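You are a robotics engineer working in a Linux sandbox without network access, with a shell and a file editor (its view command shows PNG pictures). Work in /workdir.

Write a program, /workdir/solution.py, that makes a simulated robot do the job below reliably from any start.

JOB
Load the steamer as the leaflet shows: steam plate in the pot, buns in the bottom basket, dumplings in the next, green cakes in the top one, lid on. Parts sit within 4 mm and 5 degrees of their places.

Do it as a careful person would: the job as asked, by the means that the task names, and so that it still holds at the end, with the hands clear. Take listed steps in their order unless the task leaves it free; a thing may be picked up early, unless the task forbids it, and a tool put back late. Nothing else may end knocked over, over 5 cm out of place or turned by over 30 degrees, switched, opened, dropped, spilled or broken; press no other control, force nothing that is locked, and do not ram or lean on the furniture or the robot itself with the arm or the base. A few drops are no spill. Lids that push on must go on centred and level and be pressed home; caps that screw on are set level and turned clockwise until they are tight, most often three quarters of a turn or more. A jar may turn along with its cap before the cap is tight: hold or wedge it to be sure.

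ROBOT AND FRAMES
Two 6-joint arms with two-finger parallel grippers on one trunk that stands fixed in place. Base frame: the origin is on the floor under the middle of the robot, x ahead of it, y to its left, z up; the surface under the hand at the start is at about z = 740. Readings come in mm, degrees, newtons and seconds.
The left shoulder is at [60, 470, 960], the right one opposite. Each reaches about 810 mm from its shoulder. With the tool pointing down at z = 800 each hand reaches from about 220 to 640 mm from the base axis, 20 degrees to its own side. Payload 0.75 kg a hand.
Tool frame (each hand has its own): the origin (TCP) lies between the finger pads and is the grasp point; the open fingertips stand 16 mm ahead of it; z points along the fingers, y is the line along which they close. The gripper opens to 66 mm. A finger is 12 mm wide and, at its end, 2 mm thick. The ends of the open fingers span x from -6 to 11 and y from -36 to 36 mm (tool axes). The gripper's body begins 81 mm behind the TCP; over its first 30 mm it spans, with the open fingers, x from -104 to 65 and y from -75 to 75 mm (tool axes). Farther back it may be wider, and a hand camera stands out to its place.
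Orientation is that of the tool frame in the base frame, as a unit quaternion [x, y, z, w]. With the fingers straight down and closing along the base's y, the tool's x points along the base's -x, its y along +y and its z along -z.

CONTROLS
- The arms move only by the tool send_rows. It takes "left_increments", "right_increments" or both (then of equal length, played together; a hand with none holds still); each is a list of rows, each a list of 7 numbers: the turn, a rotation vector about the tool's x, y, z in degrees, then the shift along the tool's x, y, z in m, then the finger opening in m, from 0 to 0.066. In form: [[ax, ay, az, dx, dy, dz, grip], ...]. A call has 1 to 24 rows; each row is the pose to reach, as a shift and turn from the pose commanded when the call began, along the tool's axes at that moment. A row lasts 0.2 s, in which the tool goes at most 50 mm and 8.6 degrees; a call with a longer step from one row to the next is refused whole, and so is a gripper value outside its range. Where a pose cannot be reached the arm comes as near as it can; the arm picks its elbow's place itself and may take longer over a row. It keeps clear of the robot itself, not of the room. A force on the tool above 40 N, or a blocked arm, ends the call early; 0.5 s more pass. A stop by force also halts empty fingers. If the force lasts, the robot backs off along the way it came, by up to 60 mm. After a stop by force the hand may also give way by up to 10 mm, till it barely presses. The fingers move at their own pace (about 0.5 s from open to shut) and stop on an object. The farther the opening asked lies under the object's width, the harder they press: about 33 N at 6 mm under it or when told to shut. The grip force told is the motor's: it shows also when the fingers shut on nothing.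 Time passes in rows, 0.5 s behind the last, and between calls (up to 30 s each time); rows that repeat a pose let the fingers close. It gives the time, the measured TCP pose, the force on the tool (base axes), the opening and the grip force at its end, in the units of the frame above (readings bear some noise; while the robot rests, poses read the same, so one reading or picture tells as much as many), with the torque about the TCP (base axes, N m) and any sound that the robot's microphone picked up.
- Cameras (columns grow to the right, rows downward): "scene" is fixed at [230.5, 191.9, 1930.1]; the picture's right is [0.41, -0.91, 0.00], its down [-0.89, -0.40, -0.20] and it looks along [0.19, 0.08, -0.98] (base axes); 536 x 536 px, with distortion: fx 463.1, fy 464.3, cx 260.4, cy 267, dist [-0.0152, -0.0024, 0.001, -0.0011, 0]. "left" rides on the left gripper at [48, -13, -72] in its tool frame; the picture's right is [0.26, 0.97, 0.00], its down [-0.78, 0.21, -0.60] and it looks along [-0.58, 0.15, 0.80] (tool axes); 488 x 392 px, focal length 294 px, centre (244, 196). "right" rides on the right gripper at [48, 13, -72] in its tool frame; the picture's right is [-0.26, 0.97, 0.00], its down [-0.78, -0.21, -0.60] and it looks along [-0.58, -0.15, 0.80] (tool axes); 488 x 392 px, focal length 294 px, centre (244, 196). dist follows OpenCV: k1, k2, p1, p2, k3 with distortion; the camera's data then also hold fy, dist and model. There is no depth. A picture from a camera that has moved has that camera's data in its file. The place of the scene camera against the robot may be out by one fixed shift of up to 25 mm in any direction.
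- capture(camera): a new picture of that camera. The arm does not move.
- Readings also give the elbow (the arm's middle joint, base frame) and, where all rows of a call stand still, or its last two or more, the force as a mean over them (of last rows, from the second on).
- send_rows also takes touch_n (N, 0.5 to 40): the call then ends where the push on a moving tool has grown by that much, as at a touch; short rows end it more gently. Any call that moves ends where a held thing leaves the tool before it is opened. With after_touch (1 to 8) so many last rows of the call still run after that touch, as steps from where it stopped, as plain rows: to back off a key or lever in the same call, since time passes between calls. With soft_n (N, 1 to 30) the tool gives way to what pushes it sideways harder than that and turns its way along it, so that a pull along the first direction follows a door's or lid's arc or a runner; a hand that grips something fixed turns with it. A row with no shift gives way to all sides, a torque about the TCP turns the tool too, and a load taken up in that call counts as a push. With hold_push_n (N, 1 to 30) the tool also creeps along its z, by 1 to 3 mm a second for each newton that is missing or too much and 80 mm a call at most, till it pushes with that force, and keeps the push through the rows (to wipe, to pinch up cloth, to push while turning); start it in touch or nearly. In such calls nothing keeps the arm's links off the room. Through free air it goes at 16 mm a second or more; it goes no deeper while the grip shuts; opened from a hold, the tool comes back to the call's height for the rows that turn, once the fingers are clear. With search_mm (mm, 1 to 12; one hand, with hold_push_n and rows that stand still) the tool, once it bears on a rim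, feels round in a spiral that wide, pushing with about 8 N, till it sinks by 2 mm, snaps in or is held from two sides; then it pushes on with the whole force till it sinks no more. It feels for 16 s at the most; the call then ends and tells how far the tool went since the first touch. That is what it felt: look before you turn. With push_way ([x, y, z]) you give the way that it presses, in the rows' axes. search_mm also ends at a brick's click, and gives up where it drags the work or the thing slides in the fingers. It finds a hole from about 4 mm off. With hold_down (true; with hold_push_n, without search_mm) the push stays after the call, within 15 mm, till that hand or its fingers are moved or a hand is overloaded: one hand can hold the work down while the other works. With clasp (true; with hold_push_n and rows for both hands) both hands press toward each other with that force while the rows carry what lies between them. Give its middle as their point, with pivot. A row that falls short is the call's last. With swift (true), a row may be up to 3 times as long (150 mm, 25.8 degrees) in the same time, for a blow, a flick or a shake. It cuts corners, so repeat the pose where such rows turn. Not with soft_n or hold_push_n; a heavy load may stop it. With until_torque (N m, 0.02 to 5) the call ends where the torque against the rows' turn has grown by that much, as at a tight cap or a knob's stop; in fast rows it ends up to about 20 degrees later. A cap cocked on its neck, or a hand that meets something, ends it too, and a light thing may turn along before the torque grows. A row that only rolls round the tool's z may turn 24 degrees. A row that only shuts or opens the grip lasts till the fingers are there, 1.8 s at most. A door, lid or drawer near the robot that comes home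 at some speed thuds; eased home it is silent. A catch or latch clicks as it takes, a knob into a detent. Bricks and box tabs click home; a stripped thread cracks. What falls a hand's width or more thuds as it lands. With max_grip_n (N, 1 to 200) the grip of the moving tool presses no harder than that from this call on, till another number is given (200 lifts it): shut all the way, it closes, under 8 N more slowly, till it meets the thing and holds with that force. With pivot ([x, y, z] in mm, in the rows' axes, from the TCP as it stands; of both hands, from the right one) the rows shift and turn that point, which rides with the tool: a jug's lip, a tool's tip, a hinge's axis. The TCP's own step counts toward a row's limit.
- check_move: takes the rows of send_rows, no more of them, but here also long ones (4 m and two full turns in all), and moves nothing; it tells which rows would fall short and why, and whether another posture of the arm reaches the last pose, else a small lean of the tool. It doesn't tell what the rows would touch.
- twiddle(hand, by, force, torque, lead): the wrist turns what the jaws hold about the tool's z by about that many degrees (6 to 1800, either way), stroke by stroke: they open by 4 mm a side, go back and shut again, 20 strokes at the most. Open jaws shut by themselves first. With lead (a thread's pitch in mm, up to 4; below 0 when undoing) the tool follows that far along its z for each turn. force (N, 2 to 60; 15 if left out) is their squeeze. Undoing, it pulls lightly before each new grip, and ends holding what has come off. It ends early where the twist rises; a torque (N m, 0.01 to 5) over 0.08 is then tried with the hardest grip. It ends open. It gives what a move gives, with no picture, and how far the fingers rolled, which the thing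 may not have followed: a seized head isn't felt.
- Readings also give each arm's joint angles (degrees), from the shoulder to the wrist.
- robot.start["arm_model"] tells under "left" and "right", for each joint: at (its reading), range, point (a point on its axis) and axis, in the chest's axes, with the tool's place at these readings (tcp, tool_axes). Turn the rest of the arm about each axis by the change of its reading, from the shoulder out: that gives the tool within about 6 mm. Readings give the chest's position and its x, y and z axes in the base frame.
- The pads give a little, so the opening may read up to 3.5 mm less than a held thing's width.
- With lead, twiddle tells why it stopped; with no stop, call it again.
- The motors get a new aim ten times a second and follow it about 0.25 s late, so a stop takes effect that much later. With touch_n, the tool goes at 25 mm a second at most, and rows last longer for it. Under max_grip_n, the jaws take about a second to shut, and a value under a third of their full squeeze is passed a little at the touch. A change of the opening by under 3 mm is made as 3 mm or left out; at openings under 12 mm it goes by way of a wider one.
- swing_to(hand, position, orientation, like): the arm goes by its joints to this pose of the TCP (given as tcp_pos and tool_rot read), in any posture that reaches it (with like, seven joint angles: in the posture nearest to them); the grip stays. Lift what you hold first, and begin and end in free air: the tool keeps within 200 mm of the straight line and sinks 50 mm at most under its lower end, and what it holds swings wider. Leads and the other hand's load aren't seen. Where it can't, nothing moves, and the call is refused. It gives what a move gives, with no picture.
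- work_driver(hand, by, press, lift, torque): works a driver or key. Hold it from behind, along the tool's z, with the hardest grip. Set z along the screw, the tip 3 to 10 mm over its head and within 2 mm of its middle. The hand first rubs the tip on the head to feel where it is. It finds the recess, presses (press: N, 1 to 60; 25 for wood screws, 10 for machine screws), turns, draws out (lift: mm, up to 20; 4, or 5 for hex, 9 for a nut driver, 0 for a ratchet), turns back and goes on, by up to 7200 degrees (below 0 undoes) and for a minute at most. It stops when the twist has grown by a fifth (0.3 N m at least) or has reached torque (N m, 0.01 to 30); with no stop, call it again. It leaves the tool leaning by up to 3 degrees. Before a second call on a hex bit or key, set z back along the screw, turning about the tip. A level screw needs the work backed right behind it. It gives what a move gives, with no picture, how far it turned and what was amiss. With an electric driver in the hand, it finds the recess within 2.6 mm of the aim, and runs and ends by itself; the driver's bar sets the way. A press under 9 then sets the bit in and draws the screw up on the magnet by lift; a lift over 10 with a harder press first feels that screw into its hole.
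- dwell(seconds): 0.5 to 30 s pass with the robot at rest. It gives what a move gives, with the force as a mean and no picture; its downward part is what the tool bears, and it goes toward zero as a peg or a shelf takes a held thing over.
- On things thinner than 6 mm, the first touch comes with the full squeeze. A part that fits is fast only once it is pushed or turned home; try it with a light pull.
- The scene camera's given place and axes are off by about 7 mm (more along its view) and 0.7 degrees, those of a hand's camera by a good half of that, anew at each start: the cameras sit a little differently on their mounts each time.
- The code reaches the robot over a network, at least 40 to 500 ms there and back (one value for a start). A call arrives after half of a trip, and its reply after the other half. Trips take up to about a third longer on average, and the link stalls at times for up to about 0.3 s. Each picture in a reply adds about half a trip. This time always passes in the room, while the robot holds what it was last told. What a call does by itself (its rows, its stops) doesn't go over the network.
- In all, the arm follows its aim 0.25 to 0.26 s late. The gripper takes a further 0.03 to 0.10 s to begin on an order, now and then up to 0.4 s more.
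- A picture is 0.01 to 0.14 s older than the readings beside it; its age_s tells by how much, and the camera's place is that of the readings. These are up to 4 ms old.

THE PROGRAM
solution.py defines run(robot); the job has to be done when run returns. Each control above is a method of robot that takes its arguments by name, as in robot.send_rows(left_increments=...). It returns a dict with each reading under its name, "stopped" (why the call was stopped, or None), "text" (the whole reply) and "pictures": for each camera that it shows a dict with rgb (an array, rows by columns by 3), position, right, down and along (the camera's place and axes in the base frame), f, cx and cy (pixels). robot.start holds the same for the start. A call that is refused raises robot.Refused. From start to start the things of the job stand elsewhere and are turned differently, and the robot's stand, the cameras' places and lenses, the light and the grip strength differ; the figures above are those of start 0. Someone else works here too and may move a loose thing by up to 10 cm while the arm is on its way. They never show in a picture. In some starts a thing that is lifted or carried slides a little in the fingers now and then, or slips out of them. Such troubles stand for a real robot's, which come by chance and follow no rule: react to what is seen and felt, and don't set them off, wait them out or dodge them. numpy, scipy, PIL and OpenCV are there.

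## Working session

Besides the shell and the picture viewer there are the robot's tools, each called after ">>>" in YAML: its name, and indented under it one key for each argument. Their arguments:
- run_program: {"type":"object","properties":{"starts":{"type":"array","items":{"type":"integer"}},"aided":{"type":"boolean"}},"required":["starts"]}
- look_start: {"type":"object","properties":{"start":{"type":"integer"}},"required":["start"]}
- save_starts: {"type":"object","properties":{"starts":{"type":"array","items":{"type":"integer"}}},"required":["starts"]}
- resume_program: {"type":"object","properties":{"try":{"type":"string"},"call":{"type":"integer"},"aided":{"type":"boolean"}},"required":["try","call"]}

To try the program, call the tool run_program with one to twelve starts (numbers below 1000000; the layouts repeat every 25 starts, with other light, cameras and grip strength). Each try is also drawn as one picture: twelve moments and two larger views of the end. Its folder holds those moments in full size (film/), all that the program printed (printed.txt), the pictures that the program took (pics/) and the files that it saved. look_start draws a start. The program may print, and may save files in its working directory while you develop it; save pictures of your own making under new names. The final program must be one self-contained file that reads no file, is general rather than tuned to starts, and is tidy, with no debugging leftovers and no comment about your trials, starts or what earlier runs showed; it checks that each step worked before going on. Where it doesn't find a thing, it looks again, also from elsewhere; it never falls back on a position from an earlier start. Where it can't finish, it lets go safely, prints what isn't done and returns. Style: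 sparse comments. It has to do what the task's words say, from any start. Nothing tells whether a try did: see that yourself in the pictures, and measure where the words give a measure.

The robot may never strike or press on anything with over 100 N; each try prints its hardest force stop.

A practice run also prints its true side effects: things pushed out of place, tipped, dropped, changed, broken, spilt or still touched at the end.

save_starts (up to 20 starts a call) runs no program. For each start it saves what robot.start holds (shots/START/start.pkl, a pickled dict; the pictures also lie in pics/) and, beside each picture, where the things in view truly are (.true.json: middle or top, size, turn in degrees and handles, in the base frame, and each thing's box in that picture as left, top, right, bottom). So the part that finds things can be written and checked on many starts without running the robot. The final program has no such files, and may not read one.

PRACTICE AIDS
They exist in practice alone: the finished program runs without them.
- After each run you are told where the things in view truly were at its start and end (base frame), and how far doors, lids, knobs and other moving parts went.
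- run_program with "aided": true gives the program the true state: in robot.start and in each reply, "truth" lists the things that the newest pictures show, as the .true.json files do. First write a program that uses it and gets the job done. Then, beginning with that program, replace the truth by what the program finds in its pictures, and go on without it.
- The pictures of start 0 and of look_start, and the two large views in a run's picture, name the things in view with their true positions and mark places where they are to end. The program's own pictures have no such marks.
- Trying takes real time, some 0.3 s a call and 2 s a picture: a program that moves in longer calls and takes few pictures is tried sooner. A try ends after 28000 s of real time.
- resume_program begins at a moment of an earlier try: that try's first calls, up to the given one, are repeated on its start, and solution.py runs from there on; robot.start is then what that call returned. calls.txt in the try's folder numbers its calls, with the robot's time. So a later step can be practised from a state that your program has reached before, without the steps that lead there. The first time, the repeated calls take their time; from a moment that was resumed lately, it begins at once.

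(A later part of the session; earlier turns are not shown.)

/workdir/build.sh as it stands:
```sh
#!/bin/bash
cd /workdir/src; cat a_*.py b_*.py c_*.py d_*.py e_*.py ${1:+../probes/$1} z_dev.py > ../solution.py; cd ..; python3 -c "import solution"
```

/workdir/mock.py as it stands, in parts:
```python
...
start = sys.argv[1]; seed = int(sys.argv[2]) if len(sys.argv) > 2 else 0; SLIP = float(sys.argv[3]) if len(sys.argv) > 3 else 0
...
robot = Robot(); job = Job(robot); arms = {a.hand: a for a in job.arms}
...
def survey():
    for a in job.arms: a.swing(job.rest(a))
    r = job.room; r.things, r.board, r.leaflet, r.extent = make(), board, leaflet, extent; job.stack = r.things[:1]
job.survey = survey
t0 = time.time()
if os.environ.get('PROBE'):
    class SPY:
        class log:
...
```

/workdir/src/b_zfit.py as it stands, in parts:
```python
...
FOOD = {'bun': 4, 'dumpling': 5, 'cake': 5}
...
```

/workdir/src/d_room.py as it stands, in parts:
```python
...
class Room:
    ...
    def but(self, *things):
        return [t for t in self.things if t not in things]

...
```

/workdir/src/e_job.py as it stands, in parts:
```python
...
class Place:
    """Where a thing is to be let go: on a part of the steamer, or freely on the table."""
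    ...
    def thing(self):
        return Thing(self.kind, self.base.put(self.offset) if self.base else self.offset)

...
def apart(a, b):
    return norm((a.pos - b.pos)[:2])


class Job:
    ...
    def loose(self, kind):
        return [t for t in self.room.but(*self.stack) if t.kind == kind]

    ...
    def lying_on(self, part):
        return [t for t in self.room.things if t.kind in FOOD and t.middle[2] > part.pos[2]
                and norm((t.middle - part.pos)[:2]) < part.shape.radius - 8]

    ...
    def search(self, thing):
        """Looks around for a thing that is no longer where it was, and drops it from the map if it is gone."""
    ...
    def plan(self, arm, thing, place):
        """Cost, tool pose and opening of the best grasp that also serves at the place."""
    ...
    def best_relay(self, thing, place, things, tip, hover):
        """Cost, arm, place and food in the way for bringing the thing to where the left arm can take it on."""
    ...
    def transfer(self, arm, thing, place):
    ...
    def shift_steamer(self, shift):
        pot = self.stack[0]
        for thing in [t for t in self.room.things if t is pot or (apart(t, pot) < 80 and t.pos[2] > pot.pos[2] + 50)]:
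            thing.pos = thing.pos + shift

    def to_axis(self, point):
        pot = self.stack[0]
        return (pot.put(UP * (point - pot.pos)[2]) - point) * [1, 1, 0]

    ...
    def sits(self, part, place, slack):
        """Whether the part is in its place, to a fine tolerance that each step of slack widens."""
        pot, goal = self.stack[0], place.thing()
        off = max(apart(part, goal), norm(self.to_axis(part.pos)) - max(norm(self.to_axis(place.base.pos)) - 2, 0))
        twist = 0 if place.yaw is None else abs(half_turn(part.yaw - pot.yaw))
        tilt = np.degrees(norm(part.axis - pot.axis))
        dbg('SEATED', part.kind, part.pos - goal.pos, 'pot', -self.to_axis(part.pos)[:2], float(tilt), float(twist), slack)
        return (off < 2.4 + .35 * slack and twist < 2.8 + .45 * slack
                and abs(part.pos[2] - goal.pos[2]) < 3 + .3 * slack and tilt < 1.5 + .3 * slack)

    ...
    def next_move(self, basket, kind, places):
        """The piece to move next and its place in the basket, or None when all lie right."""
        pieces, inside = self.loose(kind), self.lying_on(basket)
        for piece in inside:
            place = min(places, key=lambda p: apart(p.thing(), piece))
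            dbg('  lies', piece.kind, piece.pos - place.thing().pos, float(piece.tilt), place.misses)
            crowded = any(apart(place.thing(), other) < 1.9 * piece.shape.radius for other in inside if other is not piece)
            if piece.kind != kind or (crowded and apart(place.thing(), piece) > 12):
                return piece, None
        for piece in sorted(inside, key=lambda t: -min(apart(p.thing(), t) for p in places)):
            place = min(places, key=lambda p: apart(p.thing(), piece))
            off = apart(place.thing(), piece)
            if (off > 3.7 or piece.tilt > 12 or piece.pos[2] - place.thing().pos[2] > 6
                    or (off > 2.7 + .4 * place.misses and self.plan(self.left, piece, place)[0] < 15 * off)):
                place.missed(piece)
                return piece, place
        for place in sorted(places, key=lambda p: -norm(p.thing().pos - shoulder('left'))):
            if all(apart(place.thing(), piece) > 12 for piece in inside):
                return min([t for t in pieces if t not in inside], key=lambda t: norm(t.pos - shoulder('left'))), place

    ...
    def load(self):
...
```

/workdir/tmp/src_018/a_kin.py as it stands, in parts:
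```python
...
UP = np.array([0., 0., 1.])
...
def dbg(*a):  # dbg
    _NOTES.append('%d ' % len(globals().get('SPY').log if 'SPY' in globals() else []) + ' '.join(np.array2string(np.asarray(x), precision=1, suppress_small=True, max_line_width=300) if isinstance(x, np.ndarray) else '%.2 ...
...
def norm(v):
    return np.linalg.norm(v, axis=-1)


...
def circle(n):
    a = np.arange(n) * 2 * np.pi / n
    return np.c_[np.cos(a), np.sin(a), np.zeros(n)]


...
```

```bash
cd /workdir && python3 - <<'E'
import glob,re,pickle,numpy as np
np.set_printoptions(precision=1,suppress=True,linewidth=200)
vec=lambda s:np.array(s.split(),float)
first={0:[],1:[],2:[]}; last={0:[],1:[],2:[]}; lid=[]
for run in sorted(glob.glob('runs/01[68]_*')):
    L=[l for l in open(run+'/notes.txt') if 'SEATED' in l]; lv=-1; prev=True
    log=pickle.load(open(run+'/log.pkl','rb'))
    for l in L:
        v=[vec(x) for x in re.findall(r'\[(.*?)\]',l)]; slack=l.split()[-1]; c=int(l.split()[0])
        if 'basket' in l and slack=='0' and lv<2:
            lv+=1; T=[t for e in log[c-8:c] for t in e[2].get('truth') or []]
            pot=[t for t in T if 'pot' in t['name']]; b=[t for t in T if 'basket' in t['name'] and abs(t['centre'][2]-856-45*lv)<4]
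            if pot and b: first[lv].append(np.r_[v[0][:2],v[1],np.array(b[-1]['centre'][:2])-pot[-1]['centre'][:2]])
        if 'lid' in l: lid.append(np.r_[v[0],float(l.split()[-3])])
for k in first: a=np.array(first[k]); print(k,len(a),'goal/pot/true mean',a.mean(0),'sd',a.std(0),'meas-true sd',(a[:,2:4]-a[:,4:]).std(0))
print(np.array(lid).T)
E
```

```text
0 20 goal/pot/true mean [-0.4  0.  -0.4  0.  -0.3 -0.1] sd [0.9 0.9 0.9 0.9 1.  0.9] meas-true sd [0.4 0.4]
1 19 goal/pot/true mean [-0.4  0.5 -0.4  0.6 -0.5  0.2] sd [1.3 0.8 1.6 1.1 1.5 1.1] meas-true sd [0.4 0.4]
2 18 goal/pot/true mean [-0.4  0.6 -0.7  0.8 -0.8  0.3] sd [1.  0.6 1.2 0.6 1.4 0.7] meas-true sd [0.5 0.4]
[[ 1.1  1.3  1.2 -0.6  0.4 -0.3  1.6  0.6  1.2  1.1  0.3 -0.1 -0.8  0.9  0.4 -0.   1.2  0.5]
 [ 0.5  0.  -0.3 -0.7 -0.9 -0.1 -0.2 -0.1 -1.8 -0.7 -0.6 -0.3  0.2 -0.6 -0.3 -1.3 -0.5 -0. ]
 [-0.8 -1.1 -0.3 -0.3 -0.5 -0.6 -0.7 -0.3 -0.7 -0.7 -0.6 -0.6 -0.2 -0.8 -0.4 -0.4  1.2 -0.6]
 [ 0.1  0.2  0.6  0.5  0.5  0.6  0.3  0.2  0.2  0.2  0.3  0.2  0.3  0.4  0.5  0.3  1.5  0.3]]
```

```bash
cd /workdir && for k in plate basket; do cat runs/01[68]_*/notes.txt | grep "SEATED $k" | awk '{print $(NF-2)}' | sort -n | uniq | tail -7 | tr '\n' ' '; echo; done; python3 - <<'E'
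def sub(f, a, b, n=1):
    s = open(f).read(); assert s.count(a) >= 1, a; assert n == 0 or s.count(a) == n, (a, s.count(a)); open(f, 'w').write(s.replace(a, b))
e='src/e_job.py'
sub(e, "tilt < 1.5 + .3 * slack", "tilt < 1.1 + .4 * slack")
sub(e, """            off = apart(place.thing(), piece)
            if (off > 3.7 or piece.tilt > 12 or piece.pos[2] - place.thing().pos[2] > 6
                    or (off > 2.7 + .4 * place.misses and self.plan(self.left, piece, place)[0] < 15 * off)):
""", """            # It has to be in place both as the basket stands and as the pot does.
            off = max(norm((piece.pos - place.thing().pos + k * self.to_axis(basket.pos))[:2]) for k in (-.5, .5))
            if (off > min(3.5 + .1 * place.misses, 4.) or piece.tilt > 12 or piece.pos[2] - place.thing().pos[2] > 6
                    or (off > 3 + .25 * place.misses and self.plan(self.left, piece, place)[0] < 15 * off)):
""")
E
python3 - <<'E'
import glob,re,numpy as np
vec=lambda s:np.array(s.split(),float)
old=new=n=0
for run in sorted(glob.glob('/workdir/runs/018_*')):
    seen={}
    for l in open(run+'/notes.txt'):
        if 'SEATED basket' in l: h=vec(re.findall(r'\[(.*?)\]',l)[1])/2
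        if ' lies ' in l:
            d=vec(re.findall(r'\[(.*?)\]',l)[0])[:2]; n+=1
            old+=np.hypot(*d)>2.7; new+=max(np.hypot(*(d+h)),np.hypot(*(d-h)))>3
print(n,old,new)
E
```

```text
0.39 0.42 0.44 0.49 0.62 0.83 1.02 
0.56 0.62 0.67 0.71 0.73 0.78 0.81 
480 16 47
```

```bash
cd /workdir && cat > tmp/moved.py <<'E'
import sys,glob,pickle,os,numpy as np
for run in sorted(sum([glob.glob('runs/%s'%p) for p in sys.argv[1:]],[])):
    if not os.path.exists(run+'/log.pkl'): continue
    log=pickle.load(open(run+'/log.pkl','rb')); prev=None; out=[]
    for i,e in enumerate(log):
        T=e[2].get('truth')
        if not T or 'left_tcp_pos' not in e[2]: continue
        if prev:
            for name in {t['name'] for t in T}:
                a=[tuple(t['centre']) for t in prev[1] if t['name']==name]; b=[tuple(t['centre']) for t in T if t['name']==name]
                if len(a)!=len(b): continue
                A=[p for p in a if p not in b]; B=[p for p in b if p not in a]
                if len(A)==len(B)==1:
                    d=np.subtract(B[0],A[0]); h=[np.linalg.norm(np.subtract(x[s+'_tcp_pos'],p)) for x,p in ((prev[2],A[0]),(e[2],B[0])) for s in ('left','right')]
                    if 25<np.hypot(*d[:2])<110 and abs(d[2])<10 and min(h[:2])>100 and min(h[2:])>60 and e[0]!='capture' and prev[0]==i-1: out.append('%d t%.0f %s z%.0f %.0fmm hand %.0f->%.0f'%(i,e[2]['time'],name.split()[-1],A[0][2],np.hypot(*d[:2]),min(h[:2]),min(h[2:])))
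        prev=i,T,e[2]
    if out: print(run[5:],out)
E
sed -i 's/ and prev\[0\]==i-1//' tmp/moved.py; python3 tmp/moved.py '01[4-8]_*' '020_*' | cut -c1-250
```

```text
014_start14 ['777 t1608 cake z944 55mm hand 316->363', '800 t1649 cake z944 55mm hand 270->263']
014_start20 ['119 t299 pot z788 73mm hand 207->277']
015_start8 ['1066 t2259 cake z944 82mm hand 322->284', '1098 t2315 cake z944 82mm hand 275->225']
016_start11 ['723 t1512 cake z944 84mm hand 204->258']
016_start20 ['299 t676 basket z766 56mm hand 154->103', '843 t1861 cake z944 84mm hand 280->291']
016_start3 ['110 t281 dumpling z764 62mm hand 284->84']
018_start12 ['664 t1441 cake z944 84mm hand 381->429']
020_start0 ['221 t641 pot z788 53mm hand 271->171']
020_start4 ['132 t362 bun z764 30mm hand 126->95']
```

```bash
cd /workdir && cat > probes/stress.py <<'E'


_survey, _put, _sits, _seat = Job.survey, Job.put, Job.sits, Job.seat
def _stress_survey(job):
    _survey(job)
    R = job.R = np.random.default_rng(int(abs(job.robot.start['left_tcp_pos'][0]) * 10) + int(abs(job.robot.start['right_tcp_pos'][1]) * 10))
    job.shifts, job.twist, job.n = {int(R.integers(0, 2)), int(R.integers(2, 12))}, int(R.integers(1, 5)), 0
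    for kind in R.permutation(list(FOOD))[:2]:
        kind = str(kind); t = min(job.loose(kind), key=lambda x: x.tilt + R.uniform(0, 20) - x.pos[0] / 20)
        final = Place(kind, UP * 200, job.stack[0])
        try:
            for tip in (95, 170)[:int(R.integers(1, 3))]:
                if tip > 120 and (t.tilt < 40 or t.tilt > 130): break
                opts = [job.best_relay(t, final, job.room.but(t), tip, h) for h in (2., 12.)]
                cost, arm, there, _ = opts[int(opts[0][0] > 40)]
                if cost < 60: job.transfer(arm, t, there); job.search(t)
            print('laid', kind, round(t.tilt), end='; ')
        except Trouble as e: print('(%s)' % e)
    print('shifts', job.shifts, 'twist', job.twist)
def _stress_put(job, arm, thing, place):
    if place.base:
        if job.n in job.shifts:
            pot = job.stack[0]; ways = [w * job.R.uniform(45, 90) for w in job.R.permutation(circle(24))]
            w = max(ways, key=lambda w: min(0, min(norm((pot.pos + w - t.pos)[:2]) - 90 - t.shape.radius for t in job.room.things if apart(t, pot) > 80)) - 50 * (w[0] > 10))
            dbg('INJECT', w); job.shift_steamer(w)
        job.n += 1
        if thing.kind == 'basket' and len(job.stack) - 1 == job.twist:
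            place.yaw += 8; job.twist, job.blind = 0, True; dbg('INJECT twist')
    _put(job, arm, thing, place)
def _stress_sits(job, part, place, slack):
    if getattr(job, 'blind', 0) and _sits(job, part, place, 14):
        if not job.lying_on(part): return True
        job.blind = False
    return _sits(job, part, place, slack)
Job.survey, Job.put, Job.sits = _stress_survey, _stress_put, _stress_sits
E
python3 - <<'E'
s=open('/workdir/mock.py').read()
s=s.replace("job.survey = survey\n","""job.survey = survey
if os.environ.get('STRESS'):
    Job.survey = lambda j: survey(); del job.survey; exec(open('probes/stress.py').read(), vars(dev))
""")
open('/workdir/mock.py','w').write(s)
E
./build.sh stress.py; (STRESS=1 timeout 500 python3 mock.py 1 2>&1 | tail -15) & (STRESS=1 timeout 500 python3 mock.py 13 2>&1 | tail -15); wait
```

```text
laid dumpling 90; laid cake 90; shifts {1, 9} twist 4
trying again: the pot had been moved
trying again: the pot had been moved
1 left [] calls 811 transfers 32 worst puts [12.23, 18.93, 20.21] 187s
laid dumpling 180; laid bun 180; shifts {1, 3} twist 4
trying again: the pot had been moved
trying again: the pot had been moved
13 left [] calls 901 transfers 36 worst puts [10.75, 13.39, 14.68] 196s
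```

>>> run_program:
  starts: [50,51,52,53,54,55,56,57,58,59]
  aided: true

```text
start 50: the program ran to its end; ended at 3069 s after 1243 calls; force stops 0; side effects: none; picture: runs/021_start50/film.png
truly, at the start (base frame, mm): steamer pot middle [565.0, 300.0, 788.0], turned -30.0 degrees; steam plate middle [681.0, -119.0, 751.0], turned 92.0 degrees; bamboo steamer basket middle [581.0, 515.0, 766.0], turned -94.0 degrees; frozen white bun middle [319.0, 315.0, 764.0], turned -166.0 degrees; frozen white bun middle [412.0, 321.0, 764.0], turned -53.0 degrees; frozen white bun middle [334.0, 242.0, 764.0], turned -16.0 degrees; frozen white bun middle [412.0, 242.0, 764.0], turned 21.0 degrees; bamboo steamer basket middle [479.0, 775.0, 766.0], turned -164.0 degrees; frozen yellow dumpling middle [501.0, -67.0, 756.0], turned -134.0 degrees; frozen yellow dumpling middle [432.0, 113.0, 764.0], turned -155.0 degrees; frozen yellow dumpling middle [346.0, 110.0, 764.0], turned 79.0 degrees; frozen yellow dumpling middle [378.0, -213.0, 756.0], turned -37.0 degrees; frozen yellow dumpling middle [393.0, 8.0, 764.0], turned -125.0 degrees; bamboo steamer basket middle [375.0, 495.0, 766.0], turned -40.0 degrees; frozen green rice cake middle [283.0, 108.0, 755.0], turned -98.0 degrees; frozen green rice cake middle [303.0, -42.0, 758.0], turned -26.0 degrees
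truly, at the end (base frame, mm): steamer pot middle [565.0, 300.0, 788.0], turned -30.0 degrees; bamboo steamer basket middle [563.0, 300.0, 856.0], turned -28.0 degrees; bamboo steamer basket middle [564.0, 300.0, 946.0], turned 149.0 degrees; bamboo steamer basket middle [563.0, 300.0, 901.0], turned -33.0 degrees; bamboo steamer lid middle [566.0, 301.0, 988.0], turned -65.0 degrees
laid cake 1; laid dumpling 1; shifts {0, 7} twist 3
trying again: the cake had been moved
trying again: the pot had been moved
trying again: the pot had been moved
trying again: the cake slipped out of the fingers
trying again: the cake slipped out of the fingers
the steamer is loaded
calls 1244 real 4288 cpu 571

start 51: the program ran to its end; ended at 1561 s after 532 calls; force stops 0; side effects: st bun on the floor; picture: runs/021_start51/film.png
truly, at the start (base frame, mm): steamer pot middle [515.0, 200.0, 788.0], turned -30.0 degrees; steam plate middle [567.0, -215.0, 751.0], turned 94.0 degrees; bamboo steamer basket middle [553.0, 427.0, 766.0], turned -89.0 degrees; frozen white bun middle [233.0, 223.0, 761.0], turned -155.0 degrees; frozen white bun middle [362.0, 221.0, 764.0], turned -53.0 degrees; frozen white bun middle [261.0, 121.0, 764.0], turned 85.0 degrees; frozen white bun middle [362.0, 142.0, 764.0], turned 21.0 degrees; bamboo steamer basket middle [412.0, 643.0, 766.0], turned -86.0 degrees; frozen yellow dumpling middle [456.0, -273.0, 756.0], turned 10.0 degrees; frozen yellow dumpling middle [362.0, 71.0, 764.0], turned -53.0 degrees; frozen yellow dumpling middle [230.0, 49.0, 756.0], turned 113.0 degrees; frozen yellow dumpling middle [287.0, 1.0, 764.0], turned -175.0 degrees; frozen yellow dumpling middle [299.0, -136.0, 764.0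], turned 118.0 degrees; bamboo steamer basket middle [325.0, 395.0, 766.0], turned -40.0 degrees; frozen green rice cake middle [362.0, -71.0, 758.0], turned -90.0 degrees; frozen green rice cake middle [237.0, -134.0, 755.0], turned -13.0 degrees
truly, at the end (base frame, mm): steamer pot middle [515.0, 200.0, 788.0], turned -30.0 degrees; steam plate middle [514.0, 199.0, 825.0], turned 159.0 degrees; bamboo steamer basket middle [514.0, 200.0, 856.0], turned 148.0 degrees; frozen white bun middle [362.0, 221.0, 764.0], turned -53.0 degrees; frozen white bun middle [261.0, 121.0, 764.0], turned 85.0 degrees; frozen white bun middle [362.0, 142.0, 764.0], turned 21.0 degrees; bamboo steamer basket middle [412.0, 643.0, 766.0], turned -86.0 degrees; frozen yellow dumpling middle [456.0, -273.0, 756.0], turned 10.0 degrees; frozen yellow dumpling middle [359.0, 39.0, 764.0], turned -168.0 degrees; frozen yellow dumpling middle [230.0, 49.0, 756.0], turned 113.0 degrees; frozen yellow dumpling middle [305.0, 65.0, 764.0], turned -155.0 degrees; frozen yellow dumpling middle [299.0, -136.0, 764.0], turned 118.0 degrees; bamboo steamer basket middle [325.0, 395.0, 766.0], turned -40.0 degrees; frozen green rice cake middle [440.0, 65.0, 750.0], turned -143.0 degrees; frozen green rice cake middle [236.0, -134.0, 755.0], turned -13.0 degrees; frozen green rice cake middle [362.0, -142.0, 758.0], turned -16.0 degrees
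laid dumpling 177; laid cake 90; shifts {8, 1} twist 3
trying again: the basket slipped out of the fingers
trying again: the pot had been moved
trying again: the bun had been moved
trying again: a bun is gone from its place
stopped: the buns could not be laid in their places
not done: buns, middle basket, dumplings, top basket, cakes, lid
calls 533 real 2388 cpu 321

start 52: the program ran to its end; ended at 2810 s after 1217 calls; force stops 0; side effects: none; picture: runs/021_start52/film.png
truly, at the start (base frame, mm): steamer pot middle [565.0, 300.0, 788.0], turned -30.0 degrees; steam plate middle [599.0, -88.0, 751.0], turned -170.0 degrees; bamboo steamer basket middle [619.0, 540.0, 766.0], turned -88.0 degrees; frozen white bun middle [328.0, 328.0, 764.0], turned -91.0 degrees; frozen white bun middle [406.0, 326.0, 764.0], turned -54.0 degrees; frozen white bun middle [327.0, 249.0, 764.0], turned -17.0 degrees; frozen white bun middle [405.0, 247.0, 764.0], turned 20.0 degrees; bamboo steamer basket middle [591.0, 777.0, 766.0], turned 146.0 degrees; frozen yellow dumpling middle [344.0, -10.0, 764.0], turned 92.0 degrees; frozen yellow dumpling middle [403.0, 176.0, 764.0], turned -54.0 degrees; frozen yellow dumpling middle [304.0, 105.0, 764.0], turned -58.0 degrees; frozen yellow dumpling middle [477.0, -37.0, 756.0], turned -46.0 degrees; frozen yellow dumpling middle [333.0, -266.0, 756.0], turned -73.0 degrees; bamboo steamer basket middle [384.0, 501.0, 766.0], turned -36.0 degrees; frozen green rice cake middle [352.0, -74.0, 758.0], turned -135.0 degrees; frozen green rice cake middle [420.0, -114.0, 758.0], turned -93.0 degrees
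truly, at the end (base frame, mm): steamer pot middle [565.0, 300.0, 788.0], turned -30.0 degrees; bamboo steamer basket middle [566.0, 300.0, 856.0], turned -31.0 degrees; bamboo steamer basket middle [566.0, 299.0, 946.0], turned 150.0 degrees; bamboo steamer basket middle [567.0, 299.0, 901.0], turned -29.0 degrees; bamboo steamer lid middle [566.0, 299.0, 988.0], turned -64.0 degrees
(the bun slipped out of the fingers)
(a dumpling is gone from its place)
shifts {0, 6} twist 4
trying again: something is in the way of the plate
trying again: something is in the way of the plate
trying again: something is in the way of the plate
trying again: something is in the way of the plate
trying again: the pot had been moved
trying again: the pot had been moved
trying again: something is in the way of the basket
trying again: the dumpling slipped out of the fingers
the steamer is loaded
calls 1218 real 4051 cpu 467

start 53: the program ran to its end; ended at 2670 s after 1145 calls; force stops 0; side effects: none; picture: runs/021_start53/film.png
truly, at the start (base frame, mm): steamer pot middle [615.0, 150.0, 788.0], turned -30.0 degrees; steam plate middle [608.0, -253.0, 751.0], turned 174.0 degrees; bamboo steamer basket middle [656.0, 379.0, 766.0], turned 174.0 degrees; frozen white bun middle [366.0, 165.0, 764.0], turned -89.0 degrees; frozen white bun middle [444.0, 166.0, 764.0], turned -52.0 degrees; frozen white bun middle [367.0, 86.0, 764.0], turned -15.0 degrees; frozen white bun middle [445.0, 87.0, 764.0], turned 22.0 degrees; bamboo steamer basket middle [468.0, 607.0, 766.0], turned 2.0 degrees; frozen yellow dumpling middle [369.0, 15.0, 764.0], turned -89.0 degrees; frozen yellow dumpling middle [447.0, 16.0, 764.0], turned -52.0 degrees; frozen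 yellow dumpling middle [382.0, -42.0, 764.0], turned -75.0 degrees; frozen yellow dumpling middle [447.0, -87.0, 764.0], turned -4.0 degrees; frozen yellow dumpling middle [363.0, -284.0, 764.0], turned 4.0 degrees; bamboo steamer basket middle [425.0, 345.0, 766.0], turned -40.0 degrees; frozen green rice cake middle [427.0, -392.0, 750.0], turned 50.0 degrees; frozen green rice cake middle [464.0, -247.0, 758.0], turned 27.0 degrees
truly, at the end (base frame, mm): steamer pot middle [578.0, 173.0, 788.0], turned -27.0 degrees; bamboo steamer basket middle [578.0, 174.0, 856.0], turned 152.0 degrees; bamboo steamer basket middle [577.0, 175.0, 946.0], turned -29.0 degrees; bamboo steamer basket middle [578.0, 173.0, 901.0], turned -28.0 degrees; bamboo steamer lid middle [578.0, 174.0, 988.0], turned -13.0 degrees
laid cake 90; laid dumpling 99; shifts {8, 1} twist 4
trying again: the pot had been moved
trying again: the pot had been moved
trying again: the basket slipped out of the fingers
trying again: the basket slipped out of the fingers
trying again: the cake slipped out of the fingers
the steamer is loaded
calls 1146 real 3688 cpu 419

start 54: the program ran to its end; ended at 2319 s after 1000 calls; force stops 0; side effects: none; picture: runs/021_start54/film.png
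truly, at the start (base frame, mm): steamer pot middle [565.0, 200.0, 788.0], turned -30.0 degrees; steam plate middle [635.0, -263.0, 751.0], turned -104.0 degrees; bamboo steamer basket middle [595.0, 433.0, 766.0], turned -87.0 degrees; frozen white bun middle [334.0, 221.0, 764.0], turned -90.0 degrees; frozen white bun middle [412.0, 221.0, 764.0], turned -53.0 degrees; frozen white bun middle [334.0, 142.0, 764.0], turned -16.0 degrees; frozen white bun middle [412.0, 142.0, 764.0], turned 21.0 degrees; bamboo steamer basket middle [575.0, 667.0, 766.0], turned -128.0 degrees; frozen yellow dumpling middle [318.0, 76.0, 764.0], turned -20.0 degrees; frozen yellow dumpling middle [412.0, 71.0, 764.0], turned -53.0 degrees; frozen yellow dumpling middle [349.0, -33.0, 764.0], turned 110.0 degrees; frozen yellow dumpling middle [412.0, 0.0, 764.0], turned 21.0 degrees; frozen yellow dumpling middle [344.0, -105.0, 764.0], turned -160.0 degrees; bamboo steamer basket middle [375.0, 395.0, 766.0], turned -40.0 degrees; frozen green rice cake middle [421.0, -80.0, 758.0], turned 74.0 degrees; frozen green rice cake middle [342.0, -183.0, 758.0], turned -40.0 degrees
truly, at the end (base frame, mm): steamer pot middle [565.0, 200.0, 788.0], turned -30.0 degrees; bamboo steamer basket middle [564.0, 199.0, 856.0], turned -30.0 degrees; bamboo steamer basket middle [565.0, 199.0, 946.0], turned 150.0 degrees; bamboo steamer basket middle [565.0, 201.0, 901.0], turned -30.0 degrees; bamboo steamer lid middle [565.0, 199.0, 988.0], turned -62.0 degrees
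laid cake 170; laid dumpling 90; shifts {0, 4} twist 4
trying again: the pot had been moved
trying again: the pot had been moved
the steamer is loaded
calls 1001 real 3490 cpu 453

start 55: the program ran to its end; ended at 2726 s after 1143 calls; force stops 0; side effects: none; picture: runs/021_start55/film.png
truly, at the start (base frame, mm): steamer pot middle [615.0, 200.0, 788.0], turned -30.0 degrees; steam plate middle [712.0, -213.0, 751.0], turned -68.0 degrees; bamboo steamer basket middle [637.0, 411.0, 766.0], turned -88.0 degrees; frozen white bun middle [384.0, 221.0, 764.0], turned -90.0 degrees; frozen white bun middle [462.0, 221.0, 764.0], turned -53.0 degrees; frozen white bun middle [384.0, 142.0, 764.0], turned -16.0 degrees; frozen white bun middle [462.0, 142.0, 764.0], turned 21.0 degrees; bamboo steamer basket middle [563.0, 672.0, 766.0], turned 82.0 degrees; frozen yellow dumpling middle [384.0, 71.0, 764.0], turned -90.0 degrees; frozen yellow dumpling middle [552.0, -195.0, 756.0], turned 132.0 degrees; frozen yellow dumpling middle [384.0, 0.0, 764.0], turned -16.0 degrees; frozen yellow dumpling middle [583.0, -131.0, 756.0], turned -3.0 degrees; frozen yellow dumpling middle [497.0, -346.0, 756.0], turned 19.0 degrees; bamboo steamer basket middle [425.0, 395.0, 766.0], turned -40.0 degrees; frozen green rice cake middle [549.0, -263.0, 750.0], turned 176.0 degrees; frozen green rice cake middle [384.0, -142.0, 758.0], turned -53.0 degrees
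truly, at the end (base frame, mm): steamer pot middle [579.0, 226.0, 788.0], turned -31.0 degrees; bamboo steamer basket middle [579.0, 227.0, 856.0], turned -29.0 degrees; bamboo steamer basket middle [579.0, 227.0, 946.0], turned -30.0 degrees; bamboo steamer basket middle [579.0, 226.0, 901.0], turned -32.0 degrees; bamboo steamer lid middle [580.0, 226.0, 988.0], turned -119.0 degrees
laid bun 176; laid cake 165; shifts {0, 10} twist 1
trying again: the pot had been moved
trying again: the pot had been moved
the steamer is loaded
calls 1144 real 3742 cpu 415

start 56: the program ran to its end; ended at 3554 s after 1562 calls; force stops 0; side effects: none; picture: runs/021_start56/film.png
truly, at the start (base frame, mm): steamer pot middle [565.0, 150.0, 788.0], turned -30.0 degrees; steam plate middle [660.0, -238.0, 751.0], turned -164.0 degrees; bamboo steamer basket middle [570.0, 355.0, 766.0], turned -90.0 degrees; frozen white bun middle [328.0, 171.0, 764.0], turned -89.0 degrees; frozen white bun middle [406.0, 172.0, 764.0], turned -52.0 degrees; frozen white bun middle [281.0, 58.0, 761.0], turned 94.0 degrees; frozen white bun middle [407.0, 93.0, 764.0], turned 22.0 degrees; bamboo steamer basket middle [553.0, 541.0, 766.0], turned -48.0 degrees; frozen yellow dumpling middle [340.0, -177.0, 764.0], turned -53.0 degrees; frozen yellow dumpling middle [409.0, 22.0, 764.0], turned -52.0 degrees; frozen yellow dumpling middle [354.0, -49.0, 764.0], turned -92.0 degrees; frozen yellow dumpling middle [280.0, -244.0, 756.0], turned -83.0 degrees; frozen yellow dumpling middle [341.0, -341.0, 756.0], turned -76.0 degrees; bamboo steamer basket middle [375.0, 345.0, 766.0], turned -40.0 degrees; frozen green rice cake middle [411.0, -120.0, 758.0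], turned -89.0 degrees; frozen green rice cake middle [282.0, -35.0, 755.0], turned 14.0 degrees
truly, at the end (base frame, mm): steamer pot middle [537.0, 114.0, 788.0], turned -35.0 degrees; bamboo steamer basket middle [537.0, 114.0, 856.0], turned -35.0 degrees; bamboo steamer basket middle [537.0, 116.0, 946.0], turned -37.0 degrees; bamboo steamer basket middle [538.0, 115.0, 901.0], turned -36.0 degrees; bamboo steamer lid middle [536.0, 114.0, 988.0], turned -109.0 degrees
laid dumpling 91; (a cake is gone from its place)
shifts {1, 2} twist 1
trying again: the pot had been moved
trying again: the pot cannot be measured
trying again: the pot cannot be measured
trying again: the pot cannot be measured
trying again: the pot had been moved
trying again: the bun slipped out of the fingers
trying again: the pot had been moved
trying again: the basket is not where it was
the steamer is loaded
calls 1563 real 4945 cpu 586

start 57: the program ran to its end; ended at 2377 s after 1003 calls; force stops 0; side effects: none; picture: runs/021_start57/film.png
truly, at the start (base frame, mm): steamer pot middle [515.0, 250.0, 788.0], turned -30.0 degrees; steam plate middle [637.0, -194.0, 751.0], turned -106.0 degrees; bamboo steamer basket middle [556.0, 499.0, 766.0], turned -88.0 degrees; frozen white bun middle [274.0, 268.0, 764.0], turned -8.0 degrees; frozen white bun middle [362.0, 271.0, 764.0], turned -53.0 degrees; frozen white bun middle [237.0, 186.0, 762.0], turned -48.0 degrees; frozen white bun middle [362.0, 192.0, 764.0], turned 21.0 degrees; bamboo steamer basket middle [420.0, 727.0, 766.0], turned 31.0 degrees; frozen yellow dumpling middle [284.0, 121.0, 764.0], turned -90.0 degrees; frozen yellow dumpling middle [362.0, 121.0, 764.0],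 turned -53.0 degrees; frozen yellow dumpling middle [284.0, 50.0, 764.0], turned -16.0 degrees; frozen yellow dumpling middle [396.0, 40.0, 764.0], turned 110.0 degrees; frozen yellow dumpling middle [284.0, -21.0, 764.0], turned 58.0 degrees; bamboo steamer basket middle [334.0, 465.0, 766.0], turned -40.0 degrees; frozen green rice cake middle [370.0, -50.0, 758.0], turned 160.0 degrees; frozen green rice cake middle [284.0, -92.0, 758.0], turned -53.0 degrees
truly, at the end (base frame, mm): steamer pot middle [515.0, 250.0, 788.0], turned -30.0 degrees; bamboo steamer basket middle [514.0, 250.0, 856.0], turned -30.0 degrees; bamboo steamer basket middle [516.0, 252.0, 946.0], turned -30.0 degrees; bamboo steamer basket middle [515.0, 251.0, 901.0], turned -30.0 degrees; bamboo steamer lid middle [517.0, 251.0, 988.0], turned -56.0 degrees
laid bun 157; laid cake 129; shifts {0, 3} twist 2
trying again: the dumpling had been moved
trying again: the dumpling had been moved
trying again: the dumpling had been moved
trying again: the pot had been moved
trying again: the pot had been moved
the steamer is loaded
calls 1004 real 3555 cpu 504

start 58: the program ran to its end; ended at 2764 s after 1200 calls; force stops 0; side effects: none; picture: runs/021_start58/film.png
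truly, at the start (base frame, mm): steamer pot middle [615.0, 250.0, 788.0], turned -30.0 degrees; steam plate middle [620.0, -140.0, 751.0], turned -90.0 degrees; bamboo steamer basket middle [636.0, 478.0, 766.0], turned -89.0 degrees; frozen white bun middle [366.0, 266.0, 764.0], turned -79.0 degrees; frozen white bun middle [462.0, 271.0, 764.0], turned -53.0 degrees; frozen white bun middle [361.0, 187.0, 764.0], turned 71.0 degrees; frozen white bun middle [462.0, 192.0, 764.0], turned 21.0 degrees; bamboo steamer basket middle [559.0, 706.0, 766.0], turned -129.0 degrees; frozen yellow dumpling middle [384.0, 121.0, 764.0], turned -90.0 degrees; frozen yellow dumpling middle [462.0, 121.0, 764.0], turned -53.0 degrees; frozen yellow dumpling middle [361.0, 11.0, 764.0], turned -146.0 degrees; frozen yellow dumpling middle [449.0, -12.0, 764.0], turned -164.0 degrees; frozen yellow dumpling middle [394.0, -301.0, 756.0], turned 154.0 degrees; bamboo steamer basket middle [425.0, 445.0, 766.0], turned -40.0 degrees; frozen green rice cake middle [458.0, -75.0, 758.0], turned 167.0 degrees; frozen green rice cake middle [340.0, -150.0, 756.0], turned -115.0 degrees
truly, at the end (base frame, mm): steamer pot middle [580.0, 278.0, 788.0], turned -29.0 degrees; bamboo steamer basket middle [582.0, 277.0, 856.0], turned -29.0 degrees; bamboo steamer basket middle [582.0, 277.0, 946.0], turned 149.0 degrees; bamboo steamer basket middle [584.0, 277.0, 901.0], turned -30.0 degrees; bamboo steamer lid middle [582.0, 278.0, 988.0], turned -76.0 degrees
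laid bun 179; laid cake 87; shifts {1, 6} twist 1
trying again: the pot had been moved
trying again: the pot had been moved
trying again: the dumpling had been moved
the steamer is loaded
calls 1201 real 4034 cpu 602

start 59: the program ran to its end; ended at 3088 s after 1110 calls; force stops 0; side effects: none; picture: runs/021_start59/film.png
truly, at the start (base frame, mm): steamer pot middle [515.0, 250.0, 788.0], turned -30.0 degrees; steam plate middle [597.0, -173.0, 751.0], turned 168.0 degrees; bamboo steamer basket middle [556.0, 471.0, 766.0], turned -92.0 degrees; frozen white bun middle [284.0, 271.0, 764.0], turned -90.0 degrees; frozen white bun middle [362.0, 271.0, 764.0], turned -53.0 degrees; frozen white bun middle [286.0, 183.0, 764.0], turned -10.0 degrees; frozen white bun middle [362.0, 192.0, 764.0], turned 21.0 degrees; bamboo steamer basket middle [472.0, 708.0, 766.0], turned -73.0 degrees; frozen yellow dumpling middle [284.0, 121.0, 764.0], turned -90.0 degrees; frozen yellow dumpling middle [362.0, 121.0, 764.0], turned -53.0 degrees; frozen yellow dumpling middle [372.0, -11.0, 764.0], turned -148.0 degrees; frozen yellow dumpling middle [316.0, -277.0, 756.0], turned 127.0 degrees; frozen yellow dumpling middle [350.0, 62.0, 764.0], turned 101.0 degrees; bamboo steamer basket middle [325.0, 445.0, 766.0], turned -40.0 degrees; frozen green rice cake middle [381.0, -303.0, 750.0], turned 92.0 degrees; frozen green rice cake middle [237.0, -25.0, 755.0], turned -72.0 degrees
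truly, at the end (base frame, mm): steamer pot middle [515.0, 250.0, 788.0], turned -30.0 degrees; bamboo steamer basket middle [514.0, 249.0, 856.0], turned -32.0 degrees; bamboo steamer basket middle [514.0, 249.0, 946.0], turned -32.0 degrees; bamboo steamer basket middle [512.0, 249.0, 901.0], turned -31.0 degrees; bamboo steamer lid middle [515.0, 248.0, 988.0], turned -74.0 degrees
laid bun 171; laid dumpling 179; shifts {1, 5} twist 3
trying again: the plate had been moved
trying again: the pot had been moved
trying again: the pot had been moved
trying again: the cake slipped out of the fingers
the steamer is loaded
calls 1111 real 4235 cpu 636
```

```bash
cd /workdir; cp -r src tmp/src_021; ls runs/021_start51; grep -v '   follow\|   route' runs/021_start51/notes.txt | cut -c1-220 | head -120
```

```text
calls.txt
film
film.png
fits.pkl
log.pkl
notes.txt
pics
printed.txt
solution.py
35 calibrated left 1984 0.14 [-0.  -0.1  0.2  2.3  0.7  2.5 -2.6  0.9  2.2 -0.4  0.3 -0.2]
35 align left [0.  0.2 0.  0.  2.5] 0 [-0.1 -0.1 -0.2  1.4  0.1  0.6 -0.5 -0.1  1.5 -1.1 -0.4  0.9 -5.6]
69 calibrated right 1576 0.17 [-0.   0.4 -0.2  2.9 -0.   1.8 -0.3 -3.3  4.1  0.3 -0.1  0.1]
69 align right [-0.4 -0.4  4.   0.7  0.3] 17 [-1.1 -0.7  0.3 -0.   0.6  1.3  1.1 -0.7 -0.5 -1.2 -1.1  0.2  0.6  1.1]
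69 board (array([324.22195435,   4.53495789]), array([[ 0.99997257, -0.0074072 ],
       [ 0.0074072 ,  0.99997257]]), array([ 75.55352783, 255.04859924])) leaflet (array([-0.86302235, -0.0375368 ,  0.50376921]), np.float64(-208.03691921005176), np.float64(210.89251383854858))
69 thing pot [513.3 207.3 788.8] 0.09 0.86 1159 None
69 thing lid [535.7 -29.5 763.3] 0.38 0.79 875 None
69 thing basket [547.7 434.3 766.1] 0.48 0.88 1166 91.50
69 thing basket [403.8 647.7 766.1] 0.64 0.86 850 95.00
69 thing basket [320.2 399.5 768.1] 0.71 0.85 782 141.00
69 thing plate [ 570.1 -207.4  750.6] 0.23 0.68 373 None
69 thing bun [360.9 147.4 764.3] 3.30 0.89 202 None
69 thing bun [359.  226.6 766.3] 5.01 0.87 190 None
69 thing bun [260.8 125.2 765. ] 3.24 0.90 118 None
69 thing bun [233.1 226.6 762.4] 2.20 0.79 96 None
69 thing dumpling [361.7  76.3 763.3] 0.83 0.72 272 None
69 thing dumpling [ 459.9 -266.2  753.4] 0.60 0.76 113 None
69 thing dumpling [288.1   5.7 762.7] 1.53 0.73 119 None
69 thing dumpling [ 301.3 -130.6  760.7] 0.28 0.77 68 None
69 thing dumpling [229.3  52.8 755.6] 2.46 0.69 67 None
69 thing cake [363.9 -64.7 757.9] 0.84 0.83 105 None
69 thing cake [ 364.5 -136.1  757.9] 0.62 0.84 88 None
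69 thing cake [ 350.  -260.8  754.6] 18.91 0.73 88 None
69 thing cake [ 237.9 -129.4  754.7] 16.16 0.85 203 None
69 thing cake [ 316.6 -323.6  749.7] 2.79 0.80 176 None
69   relay dumpling 95 2.00 7.30 right [354.  48. 748.] []
69   relay dumpling 95 12.00 6.92 right [354.  48. 748.] []
69 TRANSFER right dumpling [361.5  76.2 748.1] [354.  48. 748.] 95
69   plan right dumpling grasp 10 yaw 120.00 cost 4.88 6.03
71   refit dumpling [362.7  76.2 762.3] [ 1.  -0.1 -1.1] tilt 0.61 match 0.54 68
71   refit bun [361.6 145.6 764.8] [ 0.8 -1.9  0.5] tilt 3.08 match 0.78 48
71   refit dumpling [231.2  52.8 755.5] [ 1.9 -0.  -0.2] tilt 2.47 match 0.47 13
71   plan right dumpling grasp 10 yaw 120.00 cost 5.06 6.21
73   refit dumpling [362.5  77.  761.3] [-0.3  0.8 -0.9] tilt 1.19 match 0.49 136
73   refit bun [361.4 148.6 764.6] [-0.2  3.  -0.2] tilt 3.41 match 0.43 37
73   refit bun [258.5 124.2 765.1] [-2.3 -1.   0.1] tilt 3.19 match 0.26 23
81   pleats True 57.18
81 examined [260.8 125.7 764.8] 4.54 0.71 144
81   refit dumpling [229.8  52.6 755. ] [ 0.4 -0.2 -0.6] tilt 2.49 match 0.35 21
81   plan right dumpling grasp 10 yaw 120.00 cost 5.19 6.34
86   refit dumpling [362.3  77.1 761.3] [-0.2  0.1 -0. ] tilt 1.68 match 0.49 136
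90 grasped dumpling 34.30 [-1.  -0.3 -0.6]
92   load [-1.1 -0.3 -0.5] axis [ 3.3  0.4 -3.3] match 0.44 50 34.30
92   put 36.93
95   load [-0.7 -0.2  0.1] axis [-1.9  0.   2.2] match 0.30 50 34.30
97   load [-0.9 -0.2 -0. ] axis [-1.9  0.   2.2] match 0.33 51 34.30
97   down [ 0.2 -0.3 21.9] 95.01
99 SEARCH dumpling [354.2  47.7 769.9]
106 found [360.7  38.4 766.6] 91.66 0.79 96
112 examined [360.8  38.9 766.3] 90.53 0.53 144
112   relay dumpling 170 2.00 9.79 left [366.  48. 748.] []
112   relay dumpling 170 12.00 8.41 left [366.  48. 748.] []
112 TRANSFER left dumpling [354.3  52.7 766.4] [366.  48. 748.] 170
112   plan left dumpling grasp 34 yaw 290.00 cost 4.97 5.55
114   refit dumpling [361.   38.9 766.9] [0.2 0.  0.6] tilt 91.03 match 0.39 48
114   refit dumpling [288.4   6.1 762.5] [ 0.3  0.3 -0.2] tilt 1.32 match 0.48 58
114   refit cake [364.6 -66.7 758.3] [ 0.7 -2.1  0.4] tilt 0.69 match 0.73 79
114   plan left dumpling grasp 34 yaw 290.00 cost 4.78 5.36
116   refit dumpling [360.6  38.3 765.8] [-0.4 -0.7 -1.1] tilt 91.31 match 0.42 96
116   refit dumpling [287.6   5.6 762.8] [-0.8 -0.4  0.3] tilt 0.78 match 0.52 39
116   refit cake [364.1 -68.6 758.7] [-0.5 -1.9  0.4] tilt 0.73 match 0.63 78
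120 grasped dumpling 34.00 [-0.3 -0.3 -0.6]
121   put 0.57
124   down [ 1.1  0.  36.5] 170.23
126 SEARCH dumpling [367.1  48.  784.5]
130 found [359.5  43.7 768.4] 177.86 0.78 96
136 examined [360.   44.1 769. ] 176.68 0.65 144
136   relay cake 95 2.00 9.41 right [354. -36. 748.] []
136   relay cake 95 12.00 8.47 left [366. -60. 748.] []
136 TRANSFER right cake [364.3 -68.6 748.6] [354. -36. 748.] 95
136   plan right cake grasp 10 yaw 110.00 cost 6.90 7.76
140   refit cake [364.3 -64.6 758.4] [ 0.2  4.  -0.3] tilt 1.49 match 0.67 88
140   refit dumpling [360.   42.1 768.6] [ 0.  -2.  -0.4] tilt 176.85 match 0.73 48
140   plan right cake grasp 10 yaw 110.00 cost 6.35 7.21
142   refit cake [364.5 -64.2 758.2] [ 0.2  0.3 -0.3] tilt 1.02 match 0.64 176
142   refit dumpling [288.9   5.5 761.9] [ 1.4 -0.2 -0.9] tilt 0.89 match 0.59 47
142   refit dumpling [360.7  42.5 766.7] [ 0.6  0.4 -1.9] tilt 177.03 match 0.55 48
147 grasped cake 38.20 [-0.9  0.7 -0.4]
149   load [ 0.1 -0.3  0.2] axis [ 0.1 -0.3 -0.1] match 0.55 75 38.20
149   put 1.14
152   load [ 0.5  0.1 -0. ] axis [-3.7 -0.6  4.5] match 0.66 76 38.00
153   down [-0.4 -0.7 22. ] 95.03
155 SEARCH cake [353.6 -36.7 770. ]
159 found [359.8 -46.7 764.8] 92.03 0.68 176
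165 examined [359.9 -46.8 766.4] 90.01 0.60 264
173   pot [513.  207.3 740.3] [-0.3  0.1  0.1] 0.86 872 [[-14.0, 156.0, 306.0], [-142.0, 67.0, 306.0], [-130.0, -90.0, 306.0]]
174   wall [ 3.  -3.7  0. ]
174   handle 150.00 [0.2 0. ]
174 SLIDE [-22.   38.1   0. ] 523.66 486.01
174   plan left plate grasp 0 yaw 0.00 cost inf inf
174   relay plate 0.00 0.00 30.71 right [282. -36. 748.] ['dumpling', 'cake']
174   relay dumpling 0.00 0.00 6.40 left [306.  72. 748.] []
174 TRANSFER left dumpling [288.8   5.7 746.7] [306.  72. 748.] 0.00
174   plan left dumpling grasp 2 yaw 300.00 cost 0.68 0.85
177   refit dumpling [288.3   4.9 762.1] [-0.7 -0.6  0.2] tilt 0.14 match 0.58 68
177   refit dumpling [ 301.6 -133.2  761.3] [ 0.2 -2.6  0.6] tilt 0.27 match 0.79 68
177   refit dumpling [230.3  52.6 755. ] [ 0.6  0.  -0. ] tilt 2.14 match 0.53 54
177   refit cake [ 238.1 -132.5  755.2] [ 0.2 -3.1  0.5] tilt 16.44 match 0.84 88
177   refit dumpling [360.4  43.  766.7] [-0.3  0.5 -0. ] tilt 177.03 match 0.88 16
177   refit cake [359.7 -48.2 766.4] [-0.2 -1.4 -0. ] tilt 90.19 match 0.41 59
177   plan left dumpling grasp 2 yaw 290.00 cost 0.66 0.83
179   refit dumpling [288.4   5.6 763. ] [0.1 0.8 0.9] tilt 0.33 match 0.49 136
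179   refit dumpling [ 302.3 -132.1  761.4] [0.7 1.  0.1] tilt 0.17 match 0.65 68
179   refit dumpling [360.7  44.3 767.5] [0.1 1.8 0.8] tilt 177.02 match 0.61 43
179   refit cake [360.7 -47.7 766.4] [1.  0.5 0. ] tilt 90.16 match 0.46 88
184 grasped dumpling 33.70 [-0.5  0.4 -0.5]
186   load [-0.  -0.6 -0.1] axis [-0.5 -0.   0. ] match 0.43 47 33.70
186   put 0.16
188   load [ 0.2 -0.3  0.1] axis [ 0.1 -0.  -0. ] match 0.38 46 33.70
190   load [-0.4 -0.1  0.5] axis [ 2.2 -0.2  0. ] match 0.40 46 33.70
191   down [ 1.4 -1.5 -0.2] 2.65
193   relay cake 25.00 0.00 12.27 left [438.  72. 740.] []
193 TRANSFER left cake [368.4 -54.2 766.4] [438.  72. 740.] 25.00
193   plan left cake grasp 14 yaw 320.00 cost 1.67 2.99
195   refit cake [360.6 -46.5 766.4] [-0.1  1.2  0. ] tilt 90.13 match 0.46 88
195   refit cake [ 365.9 -136.7  758. ] [ 1.3 -0.6  0.1] tilt 0.56 match 0.67 88
195   refit dumpling [359.8  44.8 768.1] [-1.   0.5  0.6] tilt 177.43 match 0.65 42
195   refit dumpling [304.6  70.  763. ] [-1.4 -2.  -0.2] tilt 0.04 match 0.55 14
195   plan left cake grasp 14 yaw 320.00 cost 1.67 3.00
```

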